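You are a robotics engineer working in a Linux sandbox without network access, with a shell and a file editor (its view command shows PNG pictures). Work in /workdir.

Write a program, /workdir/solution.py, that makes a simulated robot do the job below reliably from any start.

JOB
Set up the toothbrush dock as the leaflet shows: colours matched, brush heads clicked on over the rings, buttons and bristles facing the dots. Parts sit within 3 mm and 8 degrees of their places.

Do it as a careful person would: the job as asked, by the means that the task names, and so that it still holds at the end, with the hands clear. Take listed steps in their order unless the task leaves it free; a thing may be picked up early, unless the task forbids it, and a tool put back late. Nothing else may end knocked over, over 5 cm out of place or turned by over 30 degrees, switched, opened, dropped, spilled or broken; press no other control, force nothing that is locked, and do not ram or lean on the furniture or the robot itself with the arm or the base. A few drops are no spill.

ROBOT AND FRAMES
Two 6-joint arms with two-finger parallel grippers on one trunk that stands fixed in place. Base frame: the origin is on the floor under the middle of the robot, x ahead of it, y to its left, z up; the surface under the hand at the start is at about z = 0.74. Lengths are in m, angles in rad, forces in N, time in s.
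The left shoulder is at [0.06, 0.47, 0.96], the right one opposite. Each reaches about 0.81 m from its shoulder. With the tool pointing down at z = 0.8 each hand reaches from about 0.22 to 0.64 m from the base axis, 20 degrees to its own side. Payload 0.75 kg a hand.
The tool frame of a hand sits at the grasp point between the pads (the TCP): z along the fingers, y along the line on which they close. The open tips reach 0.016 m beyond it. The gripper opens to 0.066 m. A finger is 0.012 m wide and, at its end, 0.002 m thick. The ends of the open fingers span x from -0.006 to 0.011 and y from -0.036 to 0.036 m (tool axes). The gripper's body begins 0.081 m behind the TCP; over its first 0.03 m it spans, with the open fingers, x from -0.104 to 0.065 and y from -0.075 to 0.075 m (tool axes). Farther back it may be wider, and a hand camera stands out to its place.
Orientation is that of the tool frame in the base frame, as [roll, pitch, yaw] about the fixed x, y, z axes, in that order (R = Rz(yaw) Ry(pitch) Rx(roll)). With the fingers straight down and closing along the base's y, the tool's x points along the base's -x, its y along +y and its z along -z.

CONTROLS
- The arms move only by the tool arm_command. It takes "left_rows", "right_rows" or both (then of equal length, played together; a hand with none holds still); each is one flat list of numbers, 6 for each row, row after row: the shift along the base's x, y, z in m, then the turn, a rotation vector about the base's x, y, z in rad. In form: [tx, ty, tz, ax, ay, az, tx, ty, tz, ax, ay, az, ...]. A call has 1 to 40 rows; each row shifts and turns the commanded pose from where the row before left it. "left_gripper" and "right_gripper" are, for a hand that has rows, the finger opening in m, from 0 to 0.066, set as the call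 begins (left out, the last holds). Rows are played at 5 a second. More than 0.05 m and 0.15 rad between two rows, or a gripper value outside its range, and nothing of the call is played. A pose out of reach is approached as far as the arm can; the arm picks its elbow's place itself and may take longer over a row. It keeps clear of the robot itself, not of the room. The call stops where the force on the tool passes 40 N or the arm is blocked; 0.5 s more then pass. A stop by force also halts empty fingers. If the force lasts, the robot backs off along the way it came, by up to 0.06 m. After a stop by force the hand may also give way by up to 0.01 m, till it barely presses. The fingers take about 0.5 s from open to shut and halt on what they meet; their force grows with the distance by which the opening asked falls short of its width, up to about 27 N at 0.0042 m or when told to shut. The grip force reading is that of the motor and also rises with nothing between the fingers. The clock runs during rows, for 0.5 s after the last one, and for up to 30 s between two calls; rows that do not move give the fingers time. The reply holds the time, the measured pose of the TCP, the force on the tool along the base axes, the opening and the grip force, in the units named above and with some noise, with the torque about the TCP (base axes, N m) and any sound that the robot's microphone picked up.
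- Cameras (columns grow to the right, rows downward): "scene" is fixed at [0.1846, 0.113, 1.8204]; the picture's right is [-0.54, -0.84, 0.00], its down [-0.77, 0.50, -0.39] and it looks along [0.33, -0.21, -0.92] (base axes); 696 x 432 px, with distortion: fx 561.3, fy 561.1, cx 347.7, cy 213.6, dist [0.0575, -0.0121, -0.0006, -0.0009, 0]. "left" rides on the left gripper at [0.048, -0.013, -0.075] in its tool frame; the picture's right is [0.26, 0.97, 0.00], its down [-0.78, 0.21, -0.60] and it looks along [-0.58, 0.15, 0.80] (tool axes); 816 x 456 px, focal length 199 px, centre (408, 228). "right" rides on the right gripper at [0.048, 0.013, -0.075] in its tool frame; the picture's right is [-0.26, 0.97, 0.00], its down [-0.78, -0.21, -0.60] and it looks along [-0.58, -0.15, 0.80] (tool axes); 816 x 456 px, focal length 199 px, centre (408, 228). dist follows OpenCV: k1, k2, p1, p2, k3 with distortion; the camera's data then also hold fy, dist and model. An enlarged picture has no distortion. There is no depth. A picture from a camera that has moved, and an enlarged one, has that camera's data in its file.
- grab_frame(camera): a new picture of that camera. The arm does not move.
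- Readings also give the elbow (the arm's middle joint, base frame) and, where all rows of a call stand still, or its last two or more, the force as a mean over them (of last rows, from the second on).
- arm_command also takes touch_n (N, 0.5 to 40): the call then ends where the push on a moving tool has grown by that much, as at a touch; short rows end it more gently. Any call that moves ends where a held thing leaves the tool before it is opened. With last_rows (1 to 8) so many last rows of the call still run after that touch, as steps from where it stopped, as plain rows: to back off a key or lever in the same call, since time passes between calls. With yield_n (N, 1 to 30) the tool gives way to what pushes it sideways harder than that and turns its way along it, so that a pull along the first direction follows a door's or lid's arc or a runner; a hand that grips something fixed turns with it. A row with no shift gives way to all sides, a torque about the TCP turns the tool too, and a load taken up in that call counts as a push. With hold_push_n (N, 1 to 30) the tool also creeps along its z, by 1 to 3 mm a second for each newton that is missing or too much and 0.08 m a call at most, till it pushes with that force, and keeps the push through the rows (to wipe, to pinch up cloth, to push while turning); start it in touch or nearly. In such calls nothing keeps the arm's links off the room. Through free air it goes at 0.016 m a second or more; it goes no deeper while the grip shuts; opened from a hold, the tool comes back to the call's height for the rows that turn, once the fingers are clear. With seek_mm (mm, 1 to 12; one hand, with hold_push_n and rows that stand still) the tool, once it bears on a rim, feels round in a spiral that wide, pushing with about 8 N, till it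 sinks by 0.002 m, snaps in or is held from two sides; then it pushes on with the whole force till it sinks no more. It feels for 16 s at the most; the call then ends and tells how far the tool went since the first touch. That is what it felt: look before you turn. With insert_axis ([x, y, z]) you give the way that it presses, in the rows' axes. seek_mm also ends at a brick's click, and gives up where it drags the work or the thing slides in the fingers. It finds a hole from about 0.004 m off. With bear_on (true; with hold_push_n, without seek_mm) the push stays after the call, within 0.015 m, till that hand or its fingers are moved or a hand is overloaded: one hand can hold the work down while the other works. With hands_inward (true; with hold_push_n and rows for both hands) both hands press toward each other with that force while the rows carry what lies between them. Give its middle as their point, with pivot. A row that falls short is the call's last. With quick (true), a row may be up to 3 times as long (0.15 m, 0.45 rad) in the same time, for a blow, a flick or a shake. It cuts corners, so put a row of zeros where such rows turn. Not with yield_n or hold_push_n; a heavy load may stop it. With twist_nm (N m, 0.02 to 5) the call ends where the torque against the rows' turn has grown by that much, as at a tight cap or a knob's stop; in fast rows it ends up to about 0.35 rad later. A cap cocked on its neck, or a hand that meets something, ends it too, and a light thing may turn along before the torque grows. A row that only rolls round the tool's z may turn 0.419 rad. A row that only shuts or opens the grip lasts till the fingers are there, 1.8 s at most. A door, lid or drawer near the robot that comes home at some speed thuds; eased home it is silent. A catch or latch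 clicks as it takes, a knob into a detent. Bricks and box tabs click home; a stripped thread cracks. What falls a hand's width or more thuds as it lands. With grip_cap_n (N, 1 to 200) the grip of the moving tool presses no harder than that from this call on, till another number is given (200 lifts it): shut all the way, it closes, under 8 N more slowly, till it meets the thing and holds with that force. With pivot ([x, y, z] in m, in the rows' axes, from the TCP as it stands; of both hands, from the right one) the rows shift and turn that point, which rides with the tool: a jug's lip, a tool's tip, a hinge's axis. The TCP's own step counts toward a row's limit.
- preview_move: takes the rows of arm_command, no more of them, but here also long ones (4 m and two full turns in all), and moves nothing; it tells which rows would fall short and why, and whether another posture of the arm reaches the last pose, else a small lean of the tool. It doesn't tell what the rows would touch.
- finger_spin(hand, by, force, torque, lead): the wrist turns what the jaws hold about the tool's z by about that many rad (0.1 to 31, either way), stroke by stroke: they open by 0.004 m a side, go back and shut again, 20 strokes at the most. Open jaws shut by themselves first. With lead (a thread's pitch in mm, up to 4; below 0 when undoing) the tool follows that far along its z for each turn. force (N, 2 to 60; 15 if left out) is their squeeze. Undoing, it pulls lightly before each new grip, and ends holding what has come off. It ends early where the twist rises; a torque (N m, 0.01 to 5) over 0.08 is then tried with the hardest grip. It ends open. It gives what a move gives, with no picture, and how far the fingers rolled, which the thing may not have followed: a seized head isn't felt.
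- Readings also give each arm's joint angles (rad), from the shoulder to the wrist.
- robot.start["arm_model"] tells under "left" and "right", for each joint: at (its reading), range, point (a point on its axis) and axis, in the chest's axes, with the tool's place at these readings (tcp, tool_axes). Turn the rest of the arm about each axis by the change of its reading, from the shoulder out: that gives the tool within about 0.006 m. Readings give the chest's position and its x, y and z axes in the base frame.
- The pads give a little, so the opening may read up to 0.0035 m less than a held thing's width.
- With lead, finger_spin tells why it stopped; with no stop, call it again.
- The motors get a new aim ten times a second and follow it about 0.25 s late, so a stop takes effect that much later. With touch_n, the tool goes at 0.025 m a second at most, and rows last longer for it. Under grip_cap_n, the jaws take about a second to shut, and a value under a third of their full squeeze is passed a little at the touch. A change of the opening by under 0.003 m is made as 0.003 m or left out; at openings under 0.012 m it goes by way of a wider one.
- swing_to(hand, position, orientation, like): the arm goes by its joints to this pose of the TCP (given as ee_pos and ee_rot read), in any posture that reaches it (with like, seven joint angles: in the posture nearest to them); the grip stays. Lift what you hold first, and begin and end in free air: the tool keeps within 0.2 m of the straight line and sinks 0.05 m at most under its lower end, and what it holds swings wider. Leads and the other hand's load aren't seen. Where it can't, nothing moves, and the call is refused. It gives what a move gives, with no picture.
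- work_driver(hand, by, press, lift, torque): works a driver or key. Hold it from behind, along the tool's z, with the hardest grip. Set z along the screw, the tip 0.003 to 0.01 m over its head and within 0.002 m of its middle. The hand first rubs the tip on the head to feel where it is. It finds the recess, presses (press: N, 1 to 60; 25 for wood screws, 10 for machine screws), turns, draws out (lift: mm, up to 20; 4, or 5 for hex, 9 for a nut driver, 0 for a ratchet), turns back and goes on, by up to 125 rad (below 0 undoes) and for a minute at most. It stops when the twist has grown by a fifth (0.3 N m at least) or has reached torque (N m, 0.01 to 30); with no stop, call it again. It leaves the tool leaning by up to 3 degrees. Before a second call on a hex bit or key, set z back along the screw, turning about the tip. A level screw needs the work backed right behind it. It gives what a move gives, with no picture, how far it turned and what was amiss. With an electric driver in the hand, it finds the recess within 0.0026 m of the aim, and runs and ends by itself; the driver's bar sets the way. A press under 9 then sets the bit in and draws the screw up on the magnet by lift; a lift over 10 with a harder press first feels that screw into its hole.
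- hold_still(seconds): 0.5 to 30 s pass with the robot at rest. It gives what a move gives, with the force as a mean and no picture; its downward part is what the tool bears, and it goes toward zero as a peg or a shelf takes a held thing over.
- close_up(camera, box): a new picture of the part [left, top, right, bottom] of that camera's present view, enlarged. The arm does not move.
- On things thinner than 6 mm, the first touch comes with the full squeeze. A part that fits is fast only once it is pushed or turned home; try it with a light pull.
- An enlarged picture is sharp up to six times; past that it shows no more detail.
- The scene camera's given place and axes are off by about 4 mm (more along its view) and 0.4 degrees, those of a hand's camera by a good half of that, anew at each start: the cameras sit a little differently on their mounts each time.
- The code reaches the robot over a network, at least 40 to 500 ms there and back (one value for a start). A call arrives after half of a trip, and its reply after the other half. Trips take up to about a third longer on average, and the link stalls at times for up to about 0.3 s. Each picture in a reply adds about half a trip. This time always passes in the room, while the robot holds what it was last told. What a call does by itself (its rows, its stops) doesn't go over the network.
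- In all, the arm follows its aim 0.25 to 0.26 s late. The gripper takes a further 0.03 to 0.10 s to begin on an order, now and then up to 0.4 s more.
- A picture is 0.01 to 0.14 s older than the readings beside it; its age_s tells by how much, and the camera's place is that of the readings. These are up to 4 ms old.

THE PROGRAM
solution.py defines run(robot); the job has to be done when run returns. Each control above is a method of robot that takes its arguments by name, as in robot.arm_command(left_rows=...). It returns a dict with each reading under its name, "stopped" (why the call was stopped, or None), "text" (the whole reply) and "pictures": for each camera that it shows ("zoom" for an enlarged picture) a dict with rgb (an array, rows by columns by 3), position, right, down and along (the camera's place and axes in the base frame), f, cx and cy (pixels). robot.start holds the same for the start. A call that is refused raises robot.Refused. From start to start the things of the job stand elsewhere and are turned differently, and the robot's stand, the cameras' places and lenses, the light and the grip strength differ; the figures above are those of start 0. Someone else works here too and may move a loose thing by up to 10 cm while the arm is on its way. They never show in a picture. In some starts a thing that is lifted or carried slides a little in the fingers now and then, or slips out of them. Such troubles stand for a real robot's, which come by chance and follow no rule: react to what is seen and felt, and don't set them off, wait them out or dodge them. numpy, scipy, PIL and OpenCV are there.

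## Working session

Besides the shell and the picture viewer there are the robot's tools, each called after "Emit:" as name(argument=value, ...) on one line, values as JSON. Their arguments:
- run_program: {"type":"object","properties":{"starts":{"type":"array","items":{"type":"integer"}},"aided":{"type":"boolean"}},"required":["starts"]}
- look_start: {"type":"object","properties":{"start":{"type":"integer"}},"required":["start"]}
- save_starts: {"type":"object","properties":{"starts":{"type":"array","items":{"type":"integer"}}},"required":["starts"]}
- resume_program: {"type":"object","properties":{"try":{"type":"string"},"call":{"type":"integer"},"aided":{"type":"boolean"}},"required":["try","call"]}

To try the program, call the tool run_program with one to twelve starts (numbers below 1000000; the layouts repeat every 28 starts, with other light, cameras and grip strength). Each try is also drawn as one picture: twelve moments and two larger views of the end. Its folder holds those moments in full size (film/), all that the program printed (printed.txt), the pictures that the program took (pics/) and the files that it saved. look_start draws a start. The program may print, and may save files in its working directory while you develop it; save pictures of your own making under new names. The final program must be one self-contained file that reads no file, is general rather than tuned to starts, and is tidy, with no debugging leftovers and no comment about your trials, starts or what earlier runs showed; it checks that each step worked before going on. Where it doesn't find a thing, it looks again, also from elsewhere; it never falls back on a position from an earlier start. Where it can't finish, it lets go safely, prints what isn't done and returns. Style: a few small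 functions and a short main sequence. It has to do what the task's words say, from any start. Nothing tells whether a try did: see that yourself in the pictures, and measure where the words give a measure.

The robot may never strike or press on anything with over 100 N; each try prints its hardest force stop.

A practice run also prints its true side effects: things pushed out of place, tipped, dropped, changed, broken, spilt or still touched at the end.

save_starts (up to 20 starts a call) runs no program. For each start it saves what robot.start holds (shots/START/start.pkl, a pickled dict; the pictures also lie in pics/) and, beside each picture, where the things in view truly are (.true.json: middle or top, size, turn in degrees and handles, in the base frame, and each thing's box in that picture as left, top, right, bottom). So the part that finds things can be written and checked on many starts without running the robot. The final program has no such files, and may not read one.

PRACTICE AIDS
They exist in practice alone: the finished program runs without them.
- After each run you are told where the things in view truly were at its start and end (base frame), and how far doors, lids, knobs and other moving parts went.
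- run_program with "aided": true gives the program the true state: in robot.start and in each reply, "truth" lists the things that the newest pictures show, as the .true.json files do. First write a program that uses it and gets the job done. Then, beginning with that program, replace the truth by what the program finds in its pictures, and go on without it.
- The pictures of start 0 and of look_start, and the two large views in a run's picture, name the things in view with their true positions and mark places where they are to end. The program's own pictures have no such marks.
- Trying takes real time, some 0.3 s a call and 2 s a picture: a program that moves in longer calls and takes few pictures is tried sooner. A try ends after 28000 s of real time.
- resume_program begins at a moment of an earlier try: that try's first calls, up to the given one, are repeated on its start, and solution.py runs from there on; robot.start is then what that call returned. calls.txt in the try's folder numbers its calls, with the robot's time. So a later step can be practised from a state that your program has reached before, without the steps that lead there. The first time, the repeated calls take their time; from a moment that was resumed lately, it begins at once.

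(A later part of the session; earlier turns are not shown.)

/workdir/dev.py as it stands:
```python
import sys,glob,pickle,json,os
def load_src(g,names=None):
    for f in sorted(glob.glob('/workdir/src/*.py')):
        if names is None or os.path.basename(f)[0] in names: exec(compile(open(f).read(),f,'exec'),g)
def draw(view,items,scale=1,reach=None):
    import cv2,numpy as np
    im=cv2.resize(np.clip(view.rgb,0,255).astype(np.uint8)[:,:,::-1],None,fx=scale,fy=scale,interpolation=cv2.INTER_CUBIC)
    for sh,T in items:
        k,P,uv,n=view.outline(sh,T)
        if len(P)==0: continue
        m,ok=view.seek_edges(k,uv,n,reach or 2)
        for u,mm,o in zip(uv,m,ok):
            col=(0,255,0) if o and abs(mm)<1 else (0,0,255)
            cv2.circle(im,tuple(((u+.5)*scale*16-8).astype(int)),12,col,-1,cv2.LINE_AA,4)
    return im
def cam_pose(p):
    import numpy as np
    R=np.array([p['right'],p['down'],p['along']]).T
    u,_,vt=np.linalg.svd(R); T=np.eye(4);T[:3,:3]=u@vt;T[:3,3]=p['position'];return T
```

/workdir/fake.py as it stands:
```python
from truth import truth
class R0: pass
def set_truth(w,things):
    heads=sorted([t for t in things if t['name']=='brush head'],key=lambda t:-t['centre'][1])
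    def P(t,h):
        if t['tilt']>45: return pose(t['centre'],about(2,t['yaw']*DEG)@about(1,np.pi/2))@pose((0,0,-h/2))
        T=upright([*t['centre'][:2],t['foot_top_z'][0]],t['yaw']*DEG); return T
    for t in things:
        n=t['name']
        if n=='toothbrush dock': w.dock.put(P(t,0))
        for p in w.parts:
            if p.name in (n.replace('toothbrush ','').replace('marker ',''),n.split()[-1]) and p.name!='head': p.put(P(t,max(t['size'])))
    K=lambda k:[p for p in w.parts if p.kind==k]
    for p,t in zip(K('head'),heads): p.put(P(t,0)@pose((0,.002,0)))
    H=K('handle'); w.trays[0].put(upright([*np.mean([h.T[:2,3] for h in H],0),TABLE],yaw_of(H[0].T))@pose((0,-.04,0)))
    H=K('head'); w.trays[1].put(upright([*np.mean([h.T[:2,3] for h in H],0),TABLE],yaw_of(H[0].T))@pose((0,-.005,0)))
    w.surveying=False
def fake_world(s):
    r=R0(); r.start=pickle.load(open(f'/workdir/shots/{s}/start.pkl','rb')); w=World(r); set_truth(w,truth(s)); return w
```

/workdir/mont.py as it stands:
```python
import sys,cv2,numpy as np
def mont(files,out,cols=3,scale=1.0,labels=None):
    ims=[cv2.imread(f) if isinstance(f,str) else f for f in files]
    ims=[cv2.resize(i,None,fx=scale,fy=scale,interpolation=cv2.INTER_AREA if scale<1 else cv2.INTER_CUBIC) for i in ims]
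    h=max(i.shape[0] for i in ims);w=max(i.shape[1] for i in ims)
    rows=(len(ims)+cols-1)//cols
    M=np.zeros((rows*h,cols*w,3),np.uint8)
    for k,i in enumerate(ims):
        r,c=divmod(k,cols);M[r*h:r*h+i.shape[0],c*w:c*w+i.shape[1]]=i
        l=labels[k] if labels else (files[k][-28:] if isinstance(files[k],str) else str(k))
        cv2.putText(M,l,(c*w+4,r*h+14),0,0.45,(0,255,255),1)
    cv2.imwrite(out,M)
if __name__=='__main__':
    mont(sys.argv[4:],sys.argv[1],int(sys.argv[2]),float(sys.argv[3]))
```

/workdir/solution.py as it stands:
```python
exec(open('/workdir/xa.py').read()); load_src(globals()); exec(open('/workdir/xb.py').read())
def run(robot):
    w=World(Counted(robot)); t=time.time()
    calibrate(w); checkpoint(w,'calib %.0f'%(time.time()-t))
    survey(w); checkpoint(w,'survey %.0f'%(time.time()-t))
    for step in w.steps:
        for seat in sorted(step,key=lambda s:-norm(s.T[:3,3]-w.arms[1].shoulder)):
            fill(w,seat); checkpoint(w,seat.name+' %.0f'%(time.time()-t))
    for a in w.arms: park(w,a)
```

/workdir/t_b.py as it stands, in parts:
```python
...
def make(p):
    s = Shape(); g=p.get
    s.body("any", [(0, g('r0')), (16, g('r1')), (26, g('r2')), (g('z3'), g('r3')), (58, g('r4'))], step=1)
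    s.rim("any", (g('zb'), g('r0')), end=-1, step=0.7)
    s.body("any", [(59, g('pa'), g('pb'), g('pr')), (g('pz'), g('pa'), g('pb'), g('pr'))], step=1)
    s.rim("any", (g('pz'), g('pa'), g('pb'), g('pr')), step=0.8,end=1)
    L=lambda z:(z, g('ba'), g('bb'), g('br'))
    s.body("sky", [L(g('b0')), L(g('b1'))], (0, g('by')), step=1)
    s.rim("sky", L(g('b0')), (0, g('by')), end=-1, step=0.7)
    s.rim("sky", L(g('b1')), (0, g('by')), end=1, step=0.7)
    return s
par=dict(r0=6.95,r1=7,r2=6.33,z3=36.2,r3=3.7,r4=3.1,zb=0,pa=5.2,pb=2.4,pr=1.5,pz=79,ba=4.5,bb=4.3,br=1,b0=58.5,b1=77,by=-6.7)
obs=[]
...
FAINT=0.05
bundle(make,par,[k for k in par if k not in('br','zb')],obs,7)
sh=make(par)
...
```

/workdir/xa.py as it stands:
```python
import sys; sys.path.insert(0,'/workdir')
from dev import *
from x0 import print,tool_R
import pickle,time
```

View /workdir/v/a.png

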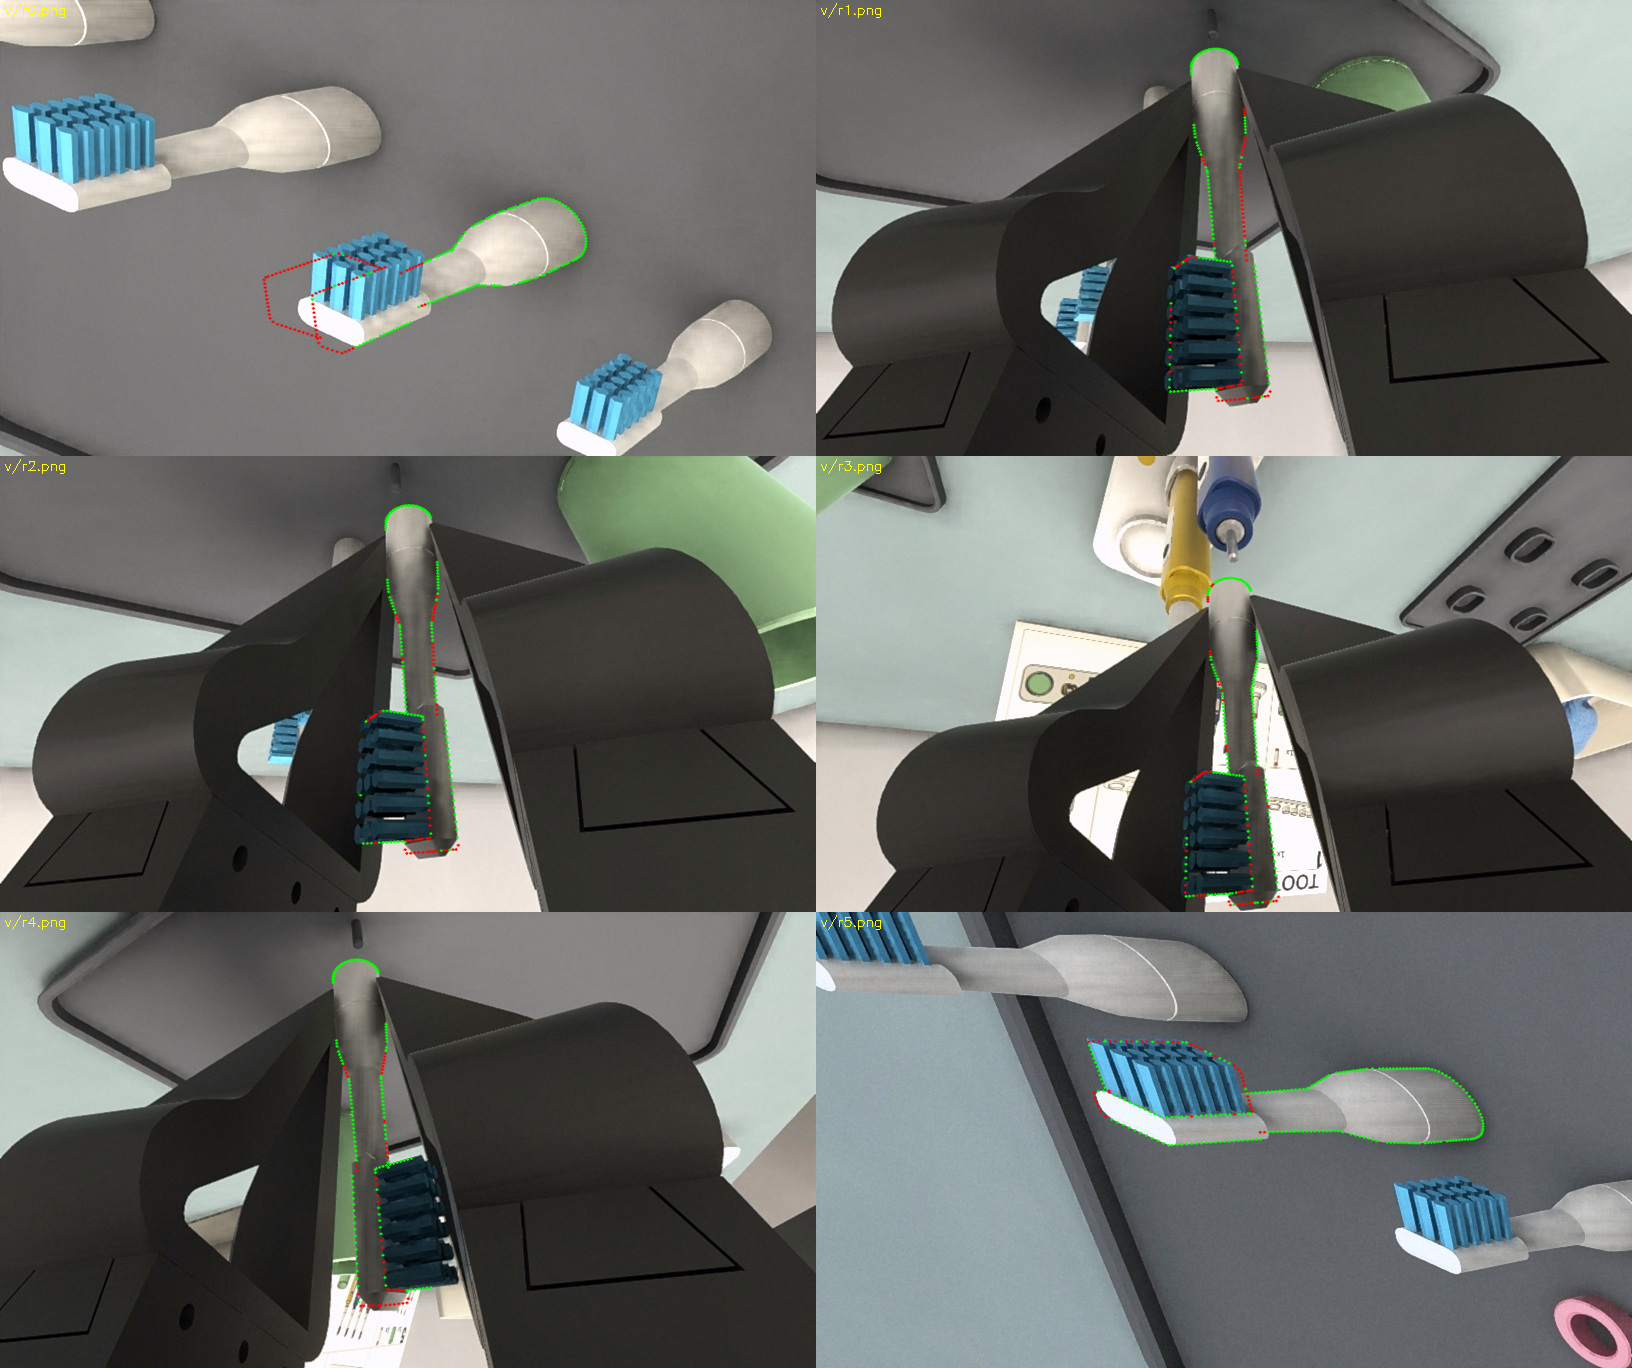

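```bash
cd /workdir && sed -i "s/pa=5.2,pb=2.4,pr=1.5,pz=79,ba=4.5,bb=4.3,br=1,b0=58.5,b1=77,by=-6.7/pa=5.4,pb=2.3,pr=2.2,pz=80,ba=4.3,bb=4.4,br=1,b0=59.2,b1=77.7,by=-6.7/; s/step=0.8,end=1)/step=0.8)/; s/not in('br','zb')/not in('br','zb','pr')/" t_b.py && python3 t_b.py | tail -5; grep -h "head OK" runs/024_start3/out.txt | head -12
```

```text
6 40 res 0.343 share 0.704 step 0.04
r0=6.92(0.01) r1=6.98(0.01) r2=6.32(0.01) z3=35.95(0.06) r3=3.73(0.01) r4=3.03(0.01) pa=5.44(0.01) pb=2.58(0.01) pz=79.81(0.04) ba=4.40(0.01) bb=4.38(0.01) b0=58.99(0.04) b1=77.41(0.04) by=-6.61(0.01)
0.09 {'foot': '0.81', 'body': '0.85', 'neck': '0.80', 'plate': '0.76', 'ptop': '0.41', 'blo': '0.31', 'bhi': '0.75', 'btip': '0.53', 'bin': '0.56', 'all': '0.68'} false 0.11 max 0.74
0.05 {'foot': '0.87', 'body': '0.85', 'neck': '0.81', 'plate': '0.80', 'ptop': '0.42', 'blo': '0.32', 'bhi': '0.75', 'btip': '0.53', 'bin': '0.57', 'all': '0.70'} false 0.12 max 0.74
0.035 {'foot': '0.87', 'body': '0.86', 'neck': '0.81', 'plate': '0.80', 'ptop': '0.43', 'blo': '0.32', 'bhi': '0.75', 'btip': '0.53', 'bin': '0.57', 'all': '0.70'} false 0.15 max 0.74
  t074 c117 head OK 162/232/232 col 0.82 z5.6 at [ 472.5 -304.6  741. ] yaw -89 tilt 1 lead 58
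  t075 c118 head OK 135/236/236 col 0.45 z5.7 at [ 471.5 -348.4  743.2] yaw 10 tilt 3 lead 26
  t138 c209 head OK 55/85/85 col 0.73 z4.2 at [ 462.5 -401.1  734.4] yaw -180 tilt 1 lead 77
  t160 c253 head OK 190/245/245 col 0.77 z5.2 at [ 470.1 -436.4  740.6] yaw -94 tilt 1 lead 65
  t360 c736 head OK 99/133/133 col 0.71 z6.0 at [ 469.6 -439.1  739.5] yaw -89 tilt 0 lead 66
  t469 c877 head OK 107/152/157 col 0.67 z6.0 at [ 468.8 -394.1  740.7] yaw -90 tilt 1 lead 55
  t518 c955 head OK 163/240/240 col 0.86 z6.0 at [ 470.9 -393.9  742.7] yaw -89 tilt 0 lead 68
  t578 c1056 head OK 163/239/239 col 0.86 z6.0 at [ 470.6 -393.9  743. ] yaw -89 tilt 0 lead 46
  t683 c1223 head OK 169/217/222 col 0.81 z6.0 at [ 469.6 -394.3  741.2] yaw -94 tilt 1 lead 77
  t690 c1243 head OK 174/206/273 col 0.68 z4.8 at [ 470.3 -395.5  740.4] yaw -93 tilt 0 lead 22
  t737 c1331 head OK 175/208/275 col 0.63 z4.5 at [ 470.4 -396.6  739.5] yaw -91 tilt 0 lead 20
  t815 c1456 head OK 137/231/231 col 0.75 z6.0 at [ 470.1 -393.6  743.8] yaw -88 tilt 3 lead 32
```

```bash
cd /workdir && R=runs/024_start3; grep " head " $R/out.txt | head -40 | awk '$8>0.4' | cut -c1-120; python3 mont.py v/a.png 2 0.9 $R/t075.jpg $R/t138.jpg $R/t076.jpg $R/t356.jpg $R/t192.jpg $R/t483.jpg; ls runs/024_start3/pics | sed 's/[0-9]*_//' | sort | uniq -c; sed -n 1,6p runs/024_start3/calls.txt | cut -c1-200
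```

```text
  t028 c63 head no 54/142/142 col 0.83 z5.7 at [ 464.7 -311.8  739.2] yaw 179 tilt 1 lead 18
  t029 c64 head no 60/149/149 col 0.82 z5.7 at [ 464.  -431.9  738.6] yaw -1 tilt 1 lead 15
  t030 c65 head no 58/148/148 col 0.68 z5.7 at [ 463.8 -293.9  737.2] yaw 1 tilt 3 lead 53
  t031 c66 head no 63/148/148 col 0.82 z5.7 at [ 463.9 -432.5  738.2] yaw -1 tilt 1 lead 11
  t032 c67 head no 50/133/133 col 0.69 z5.7 at [ 470.2 -304.   737.1] yaw -144 tilt 6 lead 11
  t033 c68 head no 63/150/150 col 0.81 z5.7 at [ 464.1 -431.8  738.6] yaw -0 tilt 1 lead 24
  t034 c69 head no 48/132/132 col 0.68 z5.7 at [ 470.2 -304.3  738.3] yaw -142 tilt 6 lead 1
  t035 c70 head no 61/149/149 col 0.80 z5.7 at [ 464.2 -431.5  740. ] yaw -1 tilt 1 lead 13
  t048 c86 head no 13/51/144 col 0.19 z6.0 at [426.3 328.3 739.9] yaw -136 tilt 0 lead 2
  t049 c87 head no 37/266/266 col 0.12 z4.0 at [541.5 562.1 739.8] yaw -153 tilt 1 lead 4
  t050 c88 head no 14/55/150 col 0.27 z6.0 at [428.9 328.5 740.2] yaw -90 tilt 0 lead 15
  t051 c89 head no 38/272/272 col 0.21 z4.1 at [539.7 560.6 743.2] yaw 26 tilt 1 lead 6
  t052 c90 head no 14/49/165 col 0.21 z6.0 at [426.4 328.3 740.1] yaw -44 tilt 0 lead 2
  t053 c91 head no 40/276/276 col 0.24 z4.0 at [539.1 561.3 739.7] yaw 55 tilt 2 lead 1
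  t054 c92 head no 15/48/165 col 0.22 z6.0 at [426.3 328.3 740. ] yaw -46 tilt 0 lead 1
  t055 c93 head no 37/273/273 col 0.26 z4.0 at [539.2 560.1 739.8] yaw -39 tilt 1 lead 4
  t063 c104 head no 31/198/198 col 0.19 z5.0 at [ 608.5 -467.4  740.5] yaw 64 tilt 1 lead 14
  t064 c105 head no 35/200/200 col 0.14 z5.0 at [ 600.9 -464.9  743. ] yaw 38 tilt 3 lead 38
  t065 c106 head no 25/198/198 col 0.12 z5.0 at [ 608.2 -464.3  739.8] yaw 22 tilt 0 lead 1
  t066 c107 head no 27/197/197 col 0.12 z5.0 at [ 606.9 -465.7  739.3] yaw 61 tilt 0 lead 1
  t073 c116 head no 120/229/229 col 0.85 z5.7 at [ 472.5 -349.7  741.1] yaw -90 tilt 4 lead 87
  t074 c117 head OK 162/232/232 col 0.82 z5.6 at [ 472.5 -304.6  741. ] yaw -89 tilt 1 lead 58
  t075 c118 head OK 135/236/236 col 0.45 z5.7 at [ 471.5 -348.4  743.2] yaw 10 tilt 3 lead 26
  t076 c119 head no 55/259/259 col 0.70 z5.8 at [ 465.7 -408.   737.8] yaw 178 tilt 4 lead 53
  t077 c120 head no 54/266/266 col 0.78 z4.6 at [ 453.9 -436.3  745.6] yaw 95 tilt 2 lead 39
  t078 c121 head no 45/234/257 col 0.73 z4.0 at [ 440.2 -454.5  746. ] yaw -133 tilt 88 lead 6
  t079 c122 head no 86/248/248 col 0.62 z6.0 at [ 465.3 -385.8  753.1] yaw -11 tilt 90 lead 6
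  t080 c123 head no 49/255/255 col 0.66 z5.8 at [ 470.9 -407.   736.5] yaw -178 tilt 2 lead 52
  t081 c124 head no 55/266/266 col 0.73 z4.6 at [ 470.5 -455.3  735.1] yaw 180 tilt 3 lead 57
  t082 c125 head no 34/205/235 col 0.41 z4.0 at [ 432.3 -451.1  746.7] yaw 16 tilt 79 lead 4
  t083 c126 head no 93/247/247 col 0.69 z6.0 at [ 465.1 -386.1  753.1] yaw -1 tilt 91 lead 1
  t091 c139 head no 60/205/205 col 0.14 z5.7 at [549.2 601.5 733.6] yaw 77 tilt 4 lead 8
  t092 c140 head no 39/185/239 col 0.21 z5.9 at [564.9 626.9 738.3] yaw 106 tilt 1 lead 7
  t093 c141 head no 0/0/265 col 0.00 z6.0 at [660.  747.9 752. ] yaw 14 tilt 103 lead 87
  t094 c142 head no 53/209/243 col 0.08 z5.0 at [522.9 636.8 747.3] yaw 59 tilt 84 lead 7
  t095 c143 head no 53/216/216 col 0.19 z5.7 at [549.2 605.4 737.2] yaw -75 tilt 3 lead 4
  t096 c144 head no 27/208/208 col 0.08 z5.6 at [581.6 524.8 739.6] yaw 168 tilt 1 lead 8
  t097 c145 head no 4/60/256 col 0.05 z6.0 at [640.8 717.  747.7] yaw 140 tilt 80 lead inf
  t098 c146 head no 36/197/247 col -0.03 z5.0 at [521.2 644.7 746.6] yaw 0 tilt 82 lead inf
  t101 c152 head no 33/112/219 col 0.49 z4.7 at [ 457.2 -336.7  746.2] yaw -1 tilt 1 lead 9
     80 left.json
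     80 left.png
    114 right.json
    114 right.png
      1 scene.json
      1 scene.png
    822 zoom.json
    822 zoom.png
1 0.4 s close_up
2 0.8 s close_up
3 7.3 s arm_command
4 11.0 s arm_command
5 11.3 s grab_frame
6 11.9 s close_up
```

View /workdir/v/a.png

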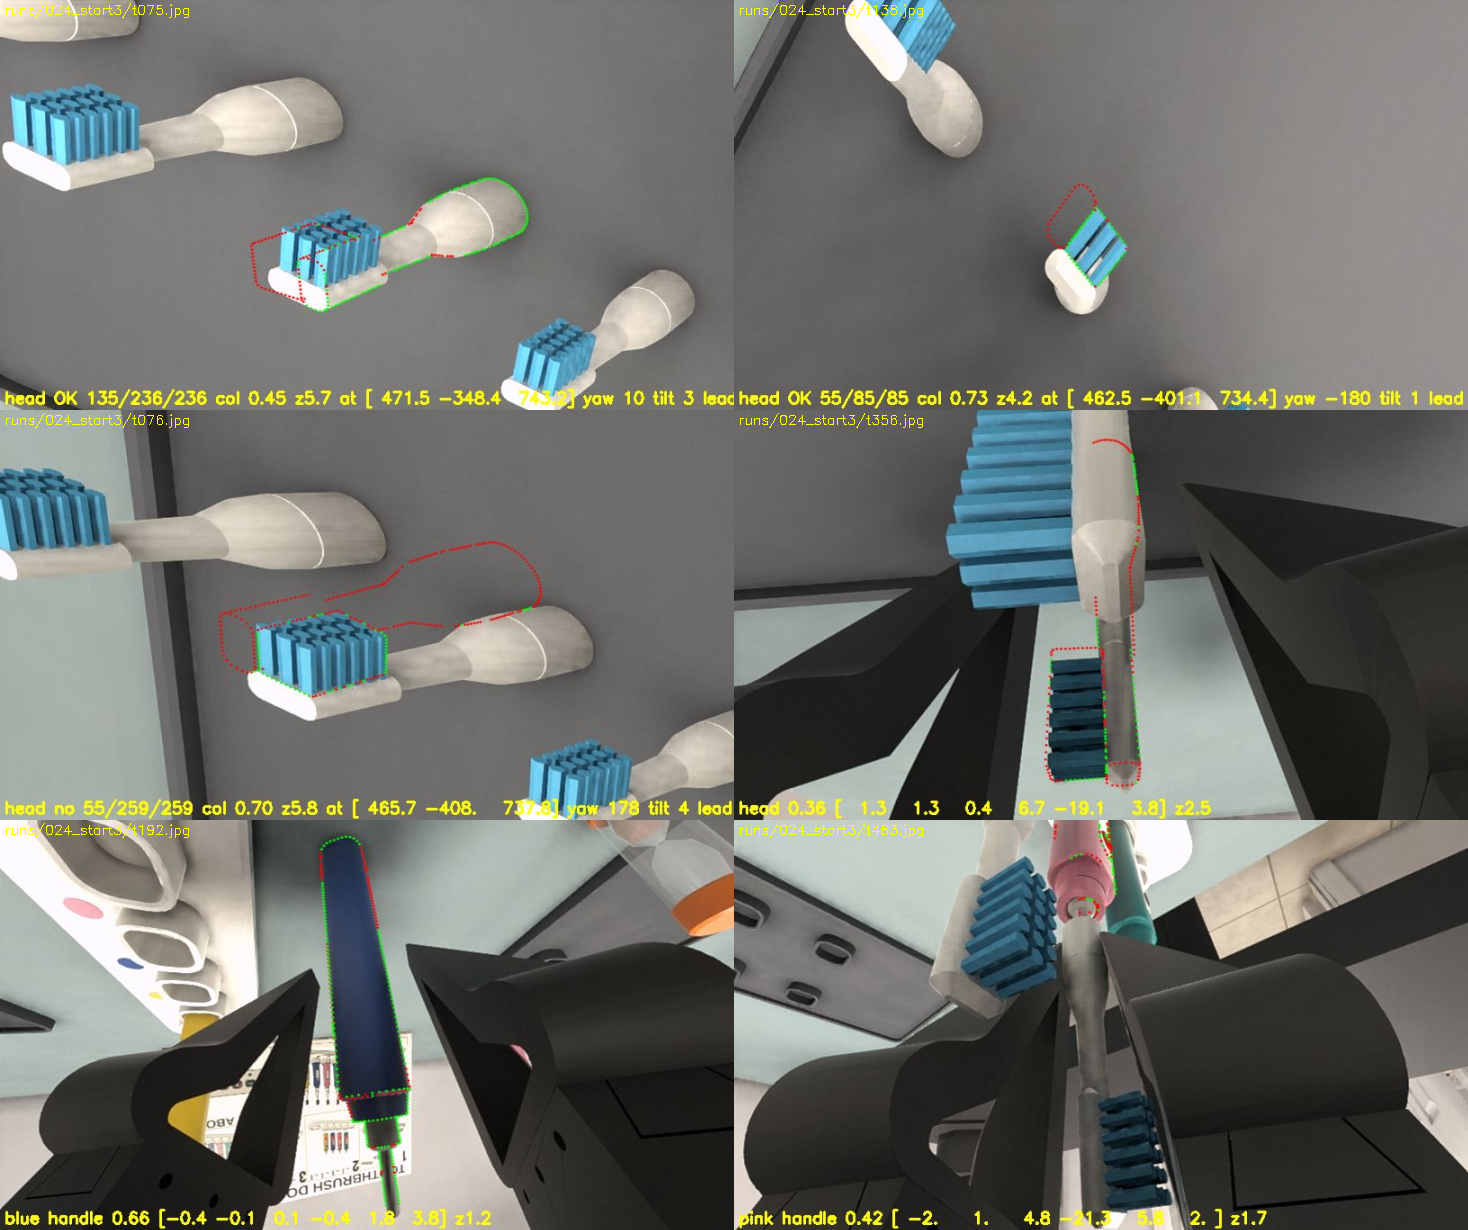

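```bash
cd /workdir && ls && wc -l src/*.py xa.py xb.py solution.py
```

```text
__pycache__
bun.py
bundle.py
dev.py
dockobs.pkl
errdata.pkl
fake.py
kin.py
mont.py
o1.txt
o2.txt
off.py
old
patch.py
pics
runs
shots
solution.py
src
start0
t_b.py
t_c.py
t_col.py
t_dock.py
t_err.py
t_err2.py
t_f.py
t_f2.py
t_f3.py
t_f4.py
t_fr.py
t_fr2.py
t_fr3.py
t_g.py
t_h.py
t_k.py
t_lay.py
t_p1.py
t_p2.py
t_parts.py
t_plan.py
t_plan2.py
t_q.py
t_top.py
t_v.py
truth.py
v
vis0.py
x0.py
xa.py
xb.py
xc.py
   71 src/a_geom.py
  127 src/b_shape.py
  203 src/c_parts.py
  198 src/d_view.py
  168 src/e_arm.py
   76 src/f_world.py
  162 src/g_plan.py
   89 src/h_move.py
  179 src/i_find.py
  217 src/j_work.py
    4 xa.py
   77 xb.py
    9 solution.py
 1580 total
```

```bash
cd /workdir && cat src/a_geom.py src/b_shape.py src/c_parts.py
```

```text
import cv2
import numpy as np
from scipy.ndimage import gaussian_filter1d
from scipy.optimize import least_squares
from scipy.spatial import ConvexHull
from scipy.spatial.transform import Rotation

MM = 1e-3
DEG = np.pi / 180
UP = np.array([0.0, 0.0, 1.0])
TABLE = 0.74


# ---------------------------------------------------------------- poses

def pose(p=(0, 0, 0), turn=(0, 0, 0)):
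    """4x4 pose from a position and a rotation vector or matrix."""
    T = np.eye(4)
    turn = np.asarray(turn, float)
    T[:3, :3] = turn if turn.ndim == 2 else cv2.Rodrigues(turn)[0]
    T[:3, 3] = p
    return T


def inv(T):
    return pose(-T[:3, :3].T @ T[:3, 3], T[:3, :3].T)


def apply(T, P):
    return np.asarray(P, float) @ T[:3, :3].T + T[:3, 3]


def rotvec(R):
    return Rotation.from_matrix(R[:3, :3]).as_rotvec()


def gap(A, B):
    """Shift and turn (base axes) that lead from pose A to pose B."""
    return np.r_[B[:3, 3] - A[:3, 3], rotvec(B[:3, :3] @ A[:3, :3].T)]


def moved(T, step):
    return pose(T[:3, 3] + step[:3], pose(turn=step[3:])[:3, :3] @ T[:3, :3])


def shifted(T, shift):
    return pose(shift) @ T


def upright(p, yaw=0.0):
    return pose(p, UP * yaw)


def yaw_of(T):
    return np.arctan2(T[1, 0] - T[0, 1], T[0, 0] + T[1, 1])


def tilt_of(T):
    return np.arccos(np.clip(T[2, 2], -1, 1))


def wrap(a):
    return (a + np.pi) % (2 * np.pi) - np.pi


def unit(v):
    return v / np.maximum(np.linalg.norm(v, axis=-1, keepdims=True), 1e-12)


def norm(v):
    return np.linalg.norm(v, axis=-1)


# ---------------------------------------------------------------- shapes

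def section(level, at, angle):
    """Points of a rounded rectangle (z, half x, half y, corner radius; mm) with these outward normals."""
    z, a, b, r = level if len(level) == 4 else (level[0],) + (level[1],) * 3
    c, s = np.cos(angle), np.sin(angle)
    return np.c_[at[0] + (a - r) * np.sign(c) + r * c, at[1] + (b - r) * np.sign(s) + r * s, z + 0 * c] * MM


def circle(radius, z, n=6, at=(0, 0)):
    angle = (np.arange(n) + 0.2) * 2 * np.pi / n
    return list(np.c_[at[0] + radius * np.cos(angle), at[1] + radius * np.sin(angle), np.full(n, z)])


class Shape:
    """A part as its picture edges and as the convex solids that hide things. Sizes are given in mm.

    Each edge has a kind: what lies on its inner side (a colour, 'light', 'dark' or 'any')."""
    FACETS = np.arange(16) * np.pi / 8 + 1e-6
    AROUND = np.arange(360) * DEG + 1e-6

    def __init__(self):
        self.curves, self.walls, self.solids, self.blocks, self.corners, self.marks = [], [], [], [], [], []

    def line(self, kind, a, b, out, step=2.0):
        a, b = np.array(a) * MM, np.array(b) * MM
        n = max(2, int(norm(b - a) / MM / step))
        P = a + (b - a) * ((np.arange(n) + 0.5) / n)[:, None]
        self.curves.append((kind, P, np.tile(unit(b - a), (n, 1)), np.tile(out, (n, 1)), 0))

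    def rim(self, kind, level, at=(0, 0), end=0, frame=None, step=2.0):
        """A closed edge; at a top or bottom end (1, -1) it only counts where it is part of the outline."""
        ring = section(level, at, np.r_[self.AROUND, 1e-6])
        way = np.r_[0, np.cumsum(norm(np.diff(ring, axis=0)))]
        n = max(20, int(way[-1] / MM / step))
        s = (np.arange(n) + 0.5) / n * way[-1]
        P = np.array([np.interp(s, way, ring[:, i]) for i in range(3)]).T
        angle = np.interp(s, way, np.arange(361) * DEG)
        out = np.c_[np.cos(angle), np.sin(angle), 0 * angle]
        along = np.cross(UP, out)
        if frame is not None:
            P, along, out = apply(frame, P), along @ frame[:3, :3].T, out @ frame[:3, :3].T
        self.curves.append((kind, P, along, out, end))

    def body(self, kind, levels, at=(0, 0), step=2.0):
        """A stack of frusta; their outlines count as edges unless kind is None."""
        for low, high in zip(levels, levels[1:]):
            A, B = section(low, at, self.FACETS), section(high, at, self.FACETS)
            N = self.wall_normals(A, B, self.FACETS)
            self.solids.append((np.r_[N, [UP, -UP]], np.r_[(N * A).sum(1), B[0, 2], -A[0, 2]]))
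            half = (np.maximum(A.max(0), B.max(0)) - np.r_[at, 0] * MM)[:2]
            self.blocks.append([*np.multiply(at, MM), *half, max(low[-1], high[-1]) * MM, A[0, 2], B[0, 2]])
            if kind:
                A, B = section(low, at, self.AROUND), section(high, at, self.AROUND)
                self.walls.append((kind, A, B, self.wall_normals(A, B, self.AROUND), step))

    def hull(self, corners):
        self.corners.append(np.array(corners) * MM)
        planes = np.unique(ConvexHull(self.corners[-1]).equations.round(7), axis=0)
        self.solids.append((planes[:, :3], -planes[:, 3]))

    def mark(self, kind, inside, outside):
        """Points that show this colour from all sides, and points around that should not."""
        for points, weight in ((inside, 1), (outside, -0.8)):
            self.marks += [(kind, np.array(p) * MM, weight / len(points)) for p in points]

    def distance(self, P):
        """How far points (own frame) lie outside the solids."""
        found = np.full(P.shape[:-1], np.inf)
        for x, y, a, b, r, low, high in self.blocks:
            u, v = np.abs(P[..., 0] - x) - (a - r), np.abs(P[..., 1] - y) - (b - r)
            side = np.hypot(np.maximum(u, 0), np.maximum(v, 0)) - r
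            end = np.maximum(low - P[..., 2], P[..., 2] - high)
            found = np.minimum(found, np.hypot(np.maximum(side, 0), np.maximum(end, 0)) + np.minimum(np.maximum(side, end), 0))
        return found

    def points(self, margin=0.0):
        """Points all round the solids."""
        return np.concatenate([section(np.array([z, a + margin, b + margin, r + margin]) / MM, (x / MM, y / MM), self.FACETS)
                               for x, y, a, b, r, low, high in self.blocks for z in (low - margin, high + margin)])

    @property
    def middle(self):
        return UP * max(block[6] for block in self.blocks) / 2

    def balls(self):
        """Spheres (x, y, z, radius) that fill the solids."""
        found = []
        for x, y, a, b, _, low, high in self.blocks:
            r = max(a, b)
            inset = min(r, (high - low) / 2)
            found += [(x, y, z, r) for z in np.linspace(low + inset, high - inset, 1 + int((high - low) / max(r, 0.008)))]
        return np.array(found)

    @staticmethod
    def wall_normals(A, B, angle):
        return unit(np.cross(np.c_[-np.sin(angle), np.cos(angle), 0 * angle], B - A))

    def edges(self, eye):
        """Kinds, points, tangents and outward directions of the edges seen from eye (own frame), fewer where seen end on."""
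        found = []
        for kind, P, along, out, end in self.curves:
            keep = ((eye - P) * out).sum(1) * (eye - P)[:, 2] * end <= 0
            found.append((kind, P[keep], along[keep], out[keep] + end * UP))
        for kind, A, B, N, step in self.walls:
            facing = ((eye - A) * N).sum(1) > 0
            for i in np.flatnonzero(facing != np.roll(facing, 1)):
                n = max(2, int(norm(B[i] - A[i]) / MM / step))
                P = A[i] + (B[i] - A[i]) * ((np.arange(n) + 0.5) / n)[:, None]
                found.append((kind, P, np.tile(unit(B[i] - A[i]), (n, 1)), np.tile(N[i], (n, 1))))
        kinds = np.concatenate([np.full(len(f[1]), f[0], "U8") for f in found])
        P, along, out = (np.concatenate([f[i] for f in found]) for i in (1, 2, 3))
        across = np.minimum(1.5 * norm(np.cross(along, unit(P - eye))), 1)
        keep = (np.diff(np.cumsum(across).round(), prepend=0) > 0) & ~self.hides(eye, P, -0.35 * MM)
        return kinds[keep], P[keep], along[keep], out[keep]

    def hides(self, eye, P, margin):
        """Which points lie behind the solids, grown by margin, as seen from eye (own frame)."""
        hidden = np.zeros(len(P), bool)
        for N, d in self.solids:
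            rate = (P - eye) @ N.T
            t = (d + margin - N @ eye) / np.where(np.abs(rate) < 1e-12, 1e-12, rate)
            enter = np.where(rate < 0, t, 0).max(1)
            hidden |= enter < np.minimum(np.where(rate >= 0, t, 1).min(1), 1)
        return hidden


# ---------------------------------------------------------------- the parts

TINTS = {"teal": (-0.5, 0.27), "pink": (0.27, -0.06), "blue": (-0.17, 0.48), "yellow": (0.12, -0.85),
         "green": (-0.2, -0.18), "orange": (0.36, -0.62), "sky": (-0.45, 0.45)}
TINTS = {name: np.array(value) for name, value in TINTS.items()}
SOCKETS = {"teal": -86, "pink": -42, "blue": 2, "yellow": 46}
STANDS = {"handle": (18, 16, 11, 12), "head": (1, 1, 1, 14)}
DOCK_FLOOR, TRAY_FLOOR = 22 * MM, 5 * MM


def dock_shape():
    s = Shape()
    s.rim("light", (19.1, 148, 44, 20.4), end=1, step=4)
    s.rim("light", (4.3, 148, 44, 20.4), end=-1, step=4)
    s.body(None, [(4, 148, 44, 20.4), (19, 148, 44, 20.4), (21.5, 145, 41, 18)])
    for colour, x in SOCKETS.items():
        s.rim(colour, (22, 6), (x, -26), step=1.2)
        s.mark(colour, circle(2, 22, 3, (x, -26)), circle(14, 22, 4, (x, -26)))
        s.rim("dark", (40.8, 13.5, 11.5, 8.1), (x, 6))
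        s.rim("light", (41.4, 17.1, 15.1, 11.6), (x, 6))
        s.body(None, [(22, 17.1, 15.1, 11.6), (41, 17.1, 15.1, 11.6)], (x, 6))
    for at, top, inner, outer in (((-126, 6), 35.7, 10.4, 13.8), ((110, 0), 29.5, 25.5, 28.9)):
        s.rim("dark", (top - 0.7, inner), at)
        s.rim("light", (top, outer), at)
        s.body(None, [(22, outer), (top - 0.5, outer)], at)
    return s


def handle_shape(colour):
    s, face = Shape(), pose(turn=(np.pi / 2, 0, 0))
    s.body(colour, [(0, 12.83, 10.87, 7.9), (118, 12.88, 10.93, 8)])
    s.body(colour, [(119.5, 9.88), (125, 8.76)], step=1)
    s.body("any", [(125, 5), (132.3, 5)], step=0.7)
    s.body("any", [(134.5, 1.85), (148, 1.85)], step=0.7)
    s.rim(colour, (1.3, 12.83, 10.87, 7.9), end=-1)
    s.rim("any", (118, 12.88, 10.93, 8))
    s.rim("any", (125, 8.76), step=1.3)
    s.rim("any", (125, 5), end=-1, step=1)
    s.rim("any", (132.3, 5), step=1)
    s.rim("light", (11.3, 5.6, 25.25, 5.59), (0, 78.2), frame=face)
    s.rim("dark", (12, 4), (0, 94.4), frame=face, step=1.2)
    s.mark(colour, circle(7, 20, 2) + circle(7, 45, 3) + circle(7, 112, 3) + [(0, 0, 8), (0, 0, 120)],
           circle(26, 60, 4) + [(0, 0, -20), (0, 0, 150)])
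    return s


def ring_shape(colour):
    s = Shape()
    s.body(colour, [(0.4, 8.75), (7.5, 8.75)], step=0.8)
    s.rim(colour, (0.4, 8.75), end=-1, step=0.8)
    s.rim(colour, (7.5, 8.75), end=1, step=0.8)
    s.rim("any", (7.3, 5.3), step=1)
    s.mark(colour, circle(7, 5), circle(18, 4))
    return s


def head_shape():
    s = Shape()
    s.body("any", [(0, 6.95), (16, 7), (26, 6.33), (36.2, 3.7), (58, 3.1)], step=1)
    s.rim("any", (0, 6.95), end=-1, step=0.7)
    s.body("any", [(58, 5.2, 2.4, 2), (78, 5.2, 2.4, 2)], step=1)
    s.rim("any", (78, 5.2, 2.4, 2), step=0.8)
    s.body("sky", [(58.5, 4.5, 4.3, 1), (77, 4.5, 4.3, 1)], (0, -6.7), step=1)
    s.rim("sky", (58.5, 4.5, 4.3, 1), (0, -6.7), end=-1, step=0.7)
    s.rim("sky", (77, 4.5, 4.3, 1), (0, -6.7), end=1, step=0.7)
    s.mark("sky", [(0, -6, z) for z in (62, 69, 75)], circle(18, 69, 4) + [(0, -6, 45)])
    return s


def timer_shape():
    s = Shape()
    for low, high in ((0.5, 10), (69.8, 79.5)):
        s.body("orange", [(low, 10), (high, 10)], step=1)
        s.rim("orange", (low, 10), end=-1, step=1)
        s.rim("orange", (high, 10), end=1, step=1)
    s.body(None, [(10, 8.5), (69.8, 8.5)])
    s.mark("orange", circle(5, 5, 3) + circle(5, 75, 3) + [(0, 0, 17), (0, 0, 23)],
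           circle(22, 5, 3) + circle(22, 75, 3) + [(0, 0, 57), (0, 0, 63)])
    return s


def beaker_shape():
    s = Shape()
    s.body("green", [(0, 25), (82, 25)])
    s.rim("green", (0, 25), end=-1)
    s.rim("green", (82, 25), end=1)
    s.rim("any", (82, 22.2), end=1)
    s.mark("green", circle(19, 6) + circle(19, 76), circle(40, 6) + circle(40, 76))
    return s


def tray_shape():
    s = Shape()
    s.rim("dark", (10, 105, 130, 12), end=1, step=5)
    s.rim("dark", (0, 105, 130, 12), end=-1, step=5)
    for at, a, b in (((103, 0), 2, 130), ((-103, 0), 2, 130), ((0, 128), 105, 2), ((0, -128), 105, 2)):
        s.body(None, [(0, a, b, 1), (10, a, b, 1)], at)
    border = np.array([(x, y, 0) for x in (-1, -0.4, 0.4, 1) for y in (-1, -0.4, 0.4, 1) if max(abs(x), abs(y)) == 1])
    s.mark("shade", border * [95, 120, 0], border * [117, 142, 0])
    return s


def stand_shape(a, b, r, height):
    s = Shape()
    s.body(None, [(0, a, b, r), (height, a, b, r)])
    return s


def finger_shape(opening):
    """Both fingers in the tool's frame."""
    s = Shape()
    for side in (-1, 1):
        def place(points):
            return [(x, side * (opening / MM / 2 + out), z) for x, out, z in points]
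        s.line("dark", *place([(-1.9, 0, 15.5), (-20.9, 5, -40)]), (-1, 0, 0), step=1.5)
        s.line("dark", *place([(-1.9, 0, 15.5), (8.1, 0, 15.5)]), (0, 0, 1), step=0.7)
        s.line("dark", *place([(8.1, 1, 15.5), (17.3, 21, -30)]), (1, side, 0), step=1.5)
        s.hull(place([(x, out, 15.5) for x in (-1.9, 8.1) for out in (0, 1.5)]
                     + [(-25, 6.5, -54), (-25, 25, -54), (-20, 23, -36), (19, 5, -38), (19, 23, -36)]))
        s.hull(place([(x, out, z) for x, z in ((19, -38), (26, -46), (26, -56), (18, -82), (-18, -82), (-25, -54))
                      for out in (6, 26)]))
    return s


FINGER_BALLS = np.array([(x, out, z, r) for xs, out, z, r in (
    ((-1, 3, 7), 1, 14.5, 1), ((-2.5, 3, 7.5), 2.3, 8, 2.2), ((-4.5, 2, 7.5), 4.5, 0, 3.5), ((-6, 1, 8), 7.5, -10, 5),
    ((-8, 8.5), 10.5, -22, 7), ((-11, 10), 14, -36, 9), ((-14, 1, 16), 16, -51, 10), ((-7, 7), 17, -66, 11))
    for x in xs]) * MM
BODY_BALLS = np.array([(x, y, -87, 17) for x in (-10, 10) for y in range(-63, 64, 21)]
                      + [(0, 0, -118, 36), (0, 0, -155, 40), (0, 0, -200, 45), (-50, 0, -115, 30), (-80, 0, -110, 35),
                         (48, 13, -87, 20), (48, -13, -87, 20)]) * MM


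def hand_balls(opening):
    """Spheres (x, y, z, radius) that fill the gripper."""
    finger = FINGER_BALLS + [0, opening / 2, 0, 0]
    return np.r_[finger, finger * [1, -1, 1, 1], BODY_BALLS]


def standing(turns, span=2 * np.pi):
    return [upright(0 * UP, span * k / turns) for k in range(turns)]


def lying(radius, rolls=(0,), turns=36):
    return [T @ pose(UP * radius * MM, (np.pi / 2, 0, 0)) @ pose(turn=UP * roll * DEG) for T in standing(turns) for roll in rolls]


class Thing:
    """Something on the table, with the stances in which it may rest.

    Its pose T is None while unknown, and follows what carries it."""

    def __init__(self, name, shape, stances=()):
        self.name, self.shape, self.stances = name, shape, stances
        self.kind, self.carrier, self.place = name.split()[-1], None, None

    @property
    def T(self):
        if self.carrier is None:
            return self.place
        return None if self.carrier.T is None else self.carrier.T @ self.place

    def put(self, T, carrier=None):
        self.carrier, self.place = carrier, T if carrier is None else inv(carrier.T) @ T


class Part(Thing):
    """A thing to be seated. grips lists (height, width, turns about its axis in degrees) for the fingers."""

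    def __init__(self, name, shape, stances, grips, pad=6, squeeze=200, keyed=False):
        super().__init__(name, shape, stances)
        self.grips, self.pad, self.squeeze, self.keyed = grips, pad * MM, squeeze, keyed
        self.failed = []


class Seat:
    """A place on a base for one of some parts, reached by an insertion of this depth that gets tight at entry."""

    def __init__(self, name, base, at, depth, parts, entry=None):
        self.name, self.base, self.at, self.depth, self.parts = name, base, pose(np.array(at) * MM), depth * MM, parts
        self.entry, self.part = (entry or depth) * MM, None

    @property
    def T(self):
        return self.at if self.base is None else self.base.T @ self.at


def leaflet_steps(dock):
    """The seats, grouped by the leaflet's steps."""
    any_turn, once = range(0, 360, 15), standing(1)
    handle_grips = [(z, 26, (90, 270)) for z in (106, 80, 58)] + [(z, 22, (0, 180)) for z in (110, 74, 56)]
    handles = {c: Part(c + " handle", handle_shape(c), once + lying(11), handle_grips, keyed=True) for c in SOCKETS}
    rings = {c: Part(c + " ring", ring_shape(c), once, [(4, 17.5, any_turn)], pad=12) for c in SOCKETS}
    heads = [Part("head", head_shape(), standing(8) + lying(7, (90, 270)), [(12, 14, any_turn)], pad=9, keyed=True)
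             for _ in SOCKETS]
    beaker = Part("beaker", beaker_shape(), once + lying(25), [(z, 50, any_turn) for z in (68, 50)], squeeze=10)
    timer = Part("timer", timer_shape(), once + lying(10), [(74, 20, any_turn)], pad=8)
    return [[Seat(c + " handle", dock, (x, 6, 22), 20, [handles[c]]) for c, x in SOCKETS.items()],
            [Seat(c + " ring", handles[c], (0, 0, 125), 24, [rings[c]], entry=8.5) for c in SOCKETS],
            [Seat(c + " brush head", handles[c], (0, 0, 133), 16, heads) for c in SOCKETS],
            [Seat("beaker", dock, (110, 0, 22), 8, [beaker]), Seat("timer", dock, (-126, 6, 22), 14, [timer])]]
```

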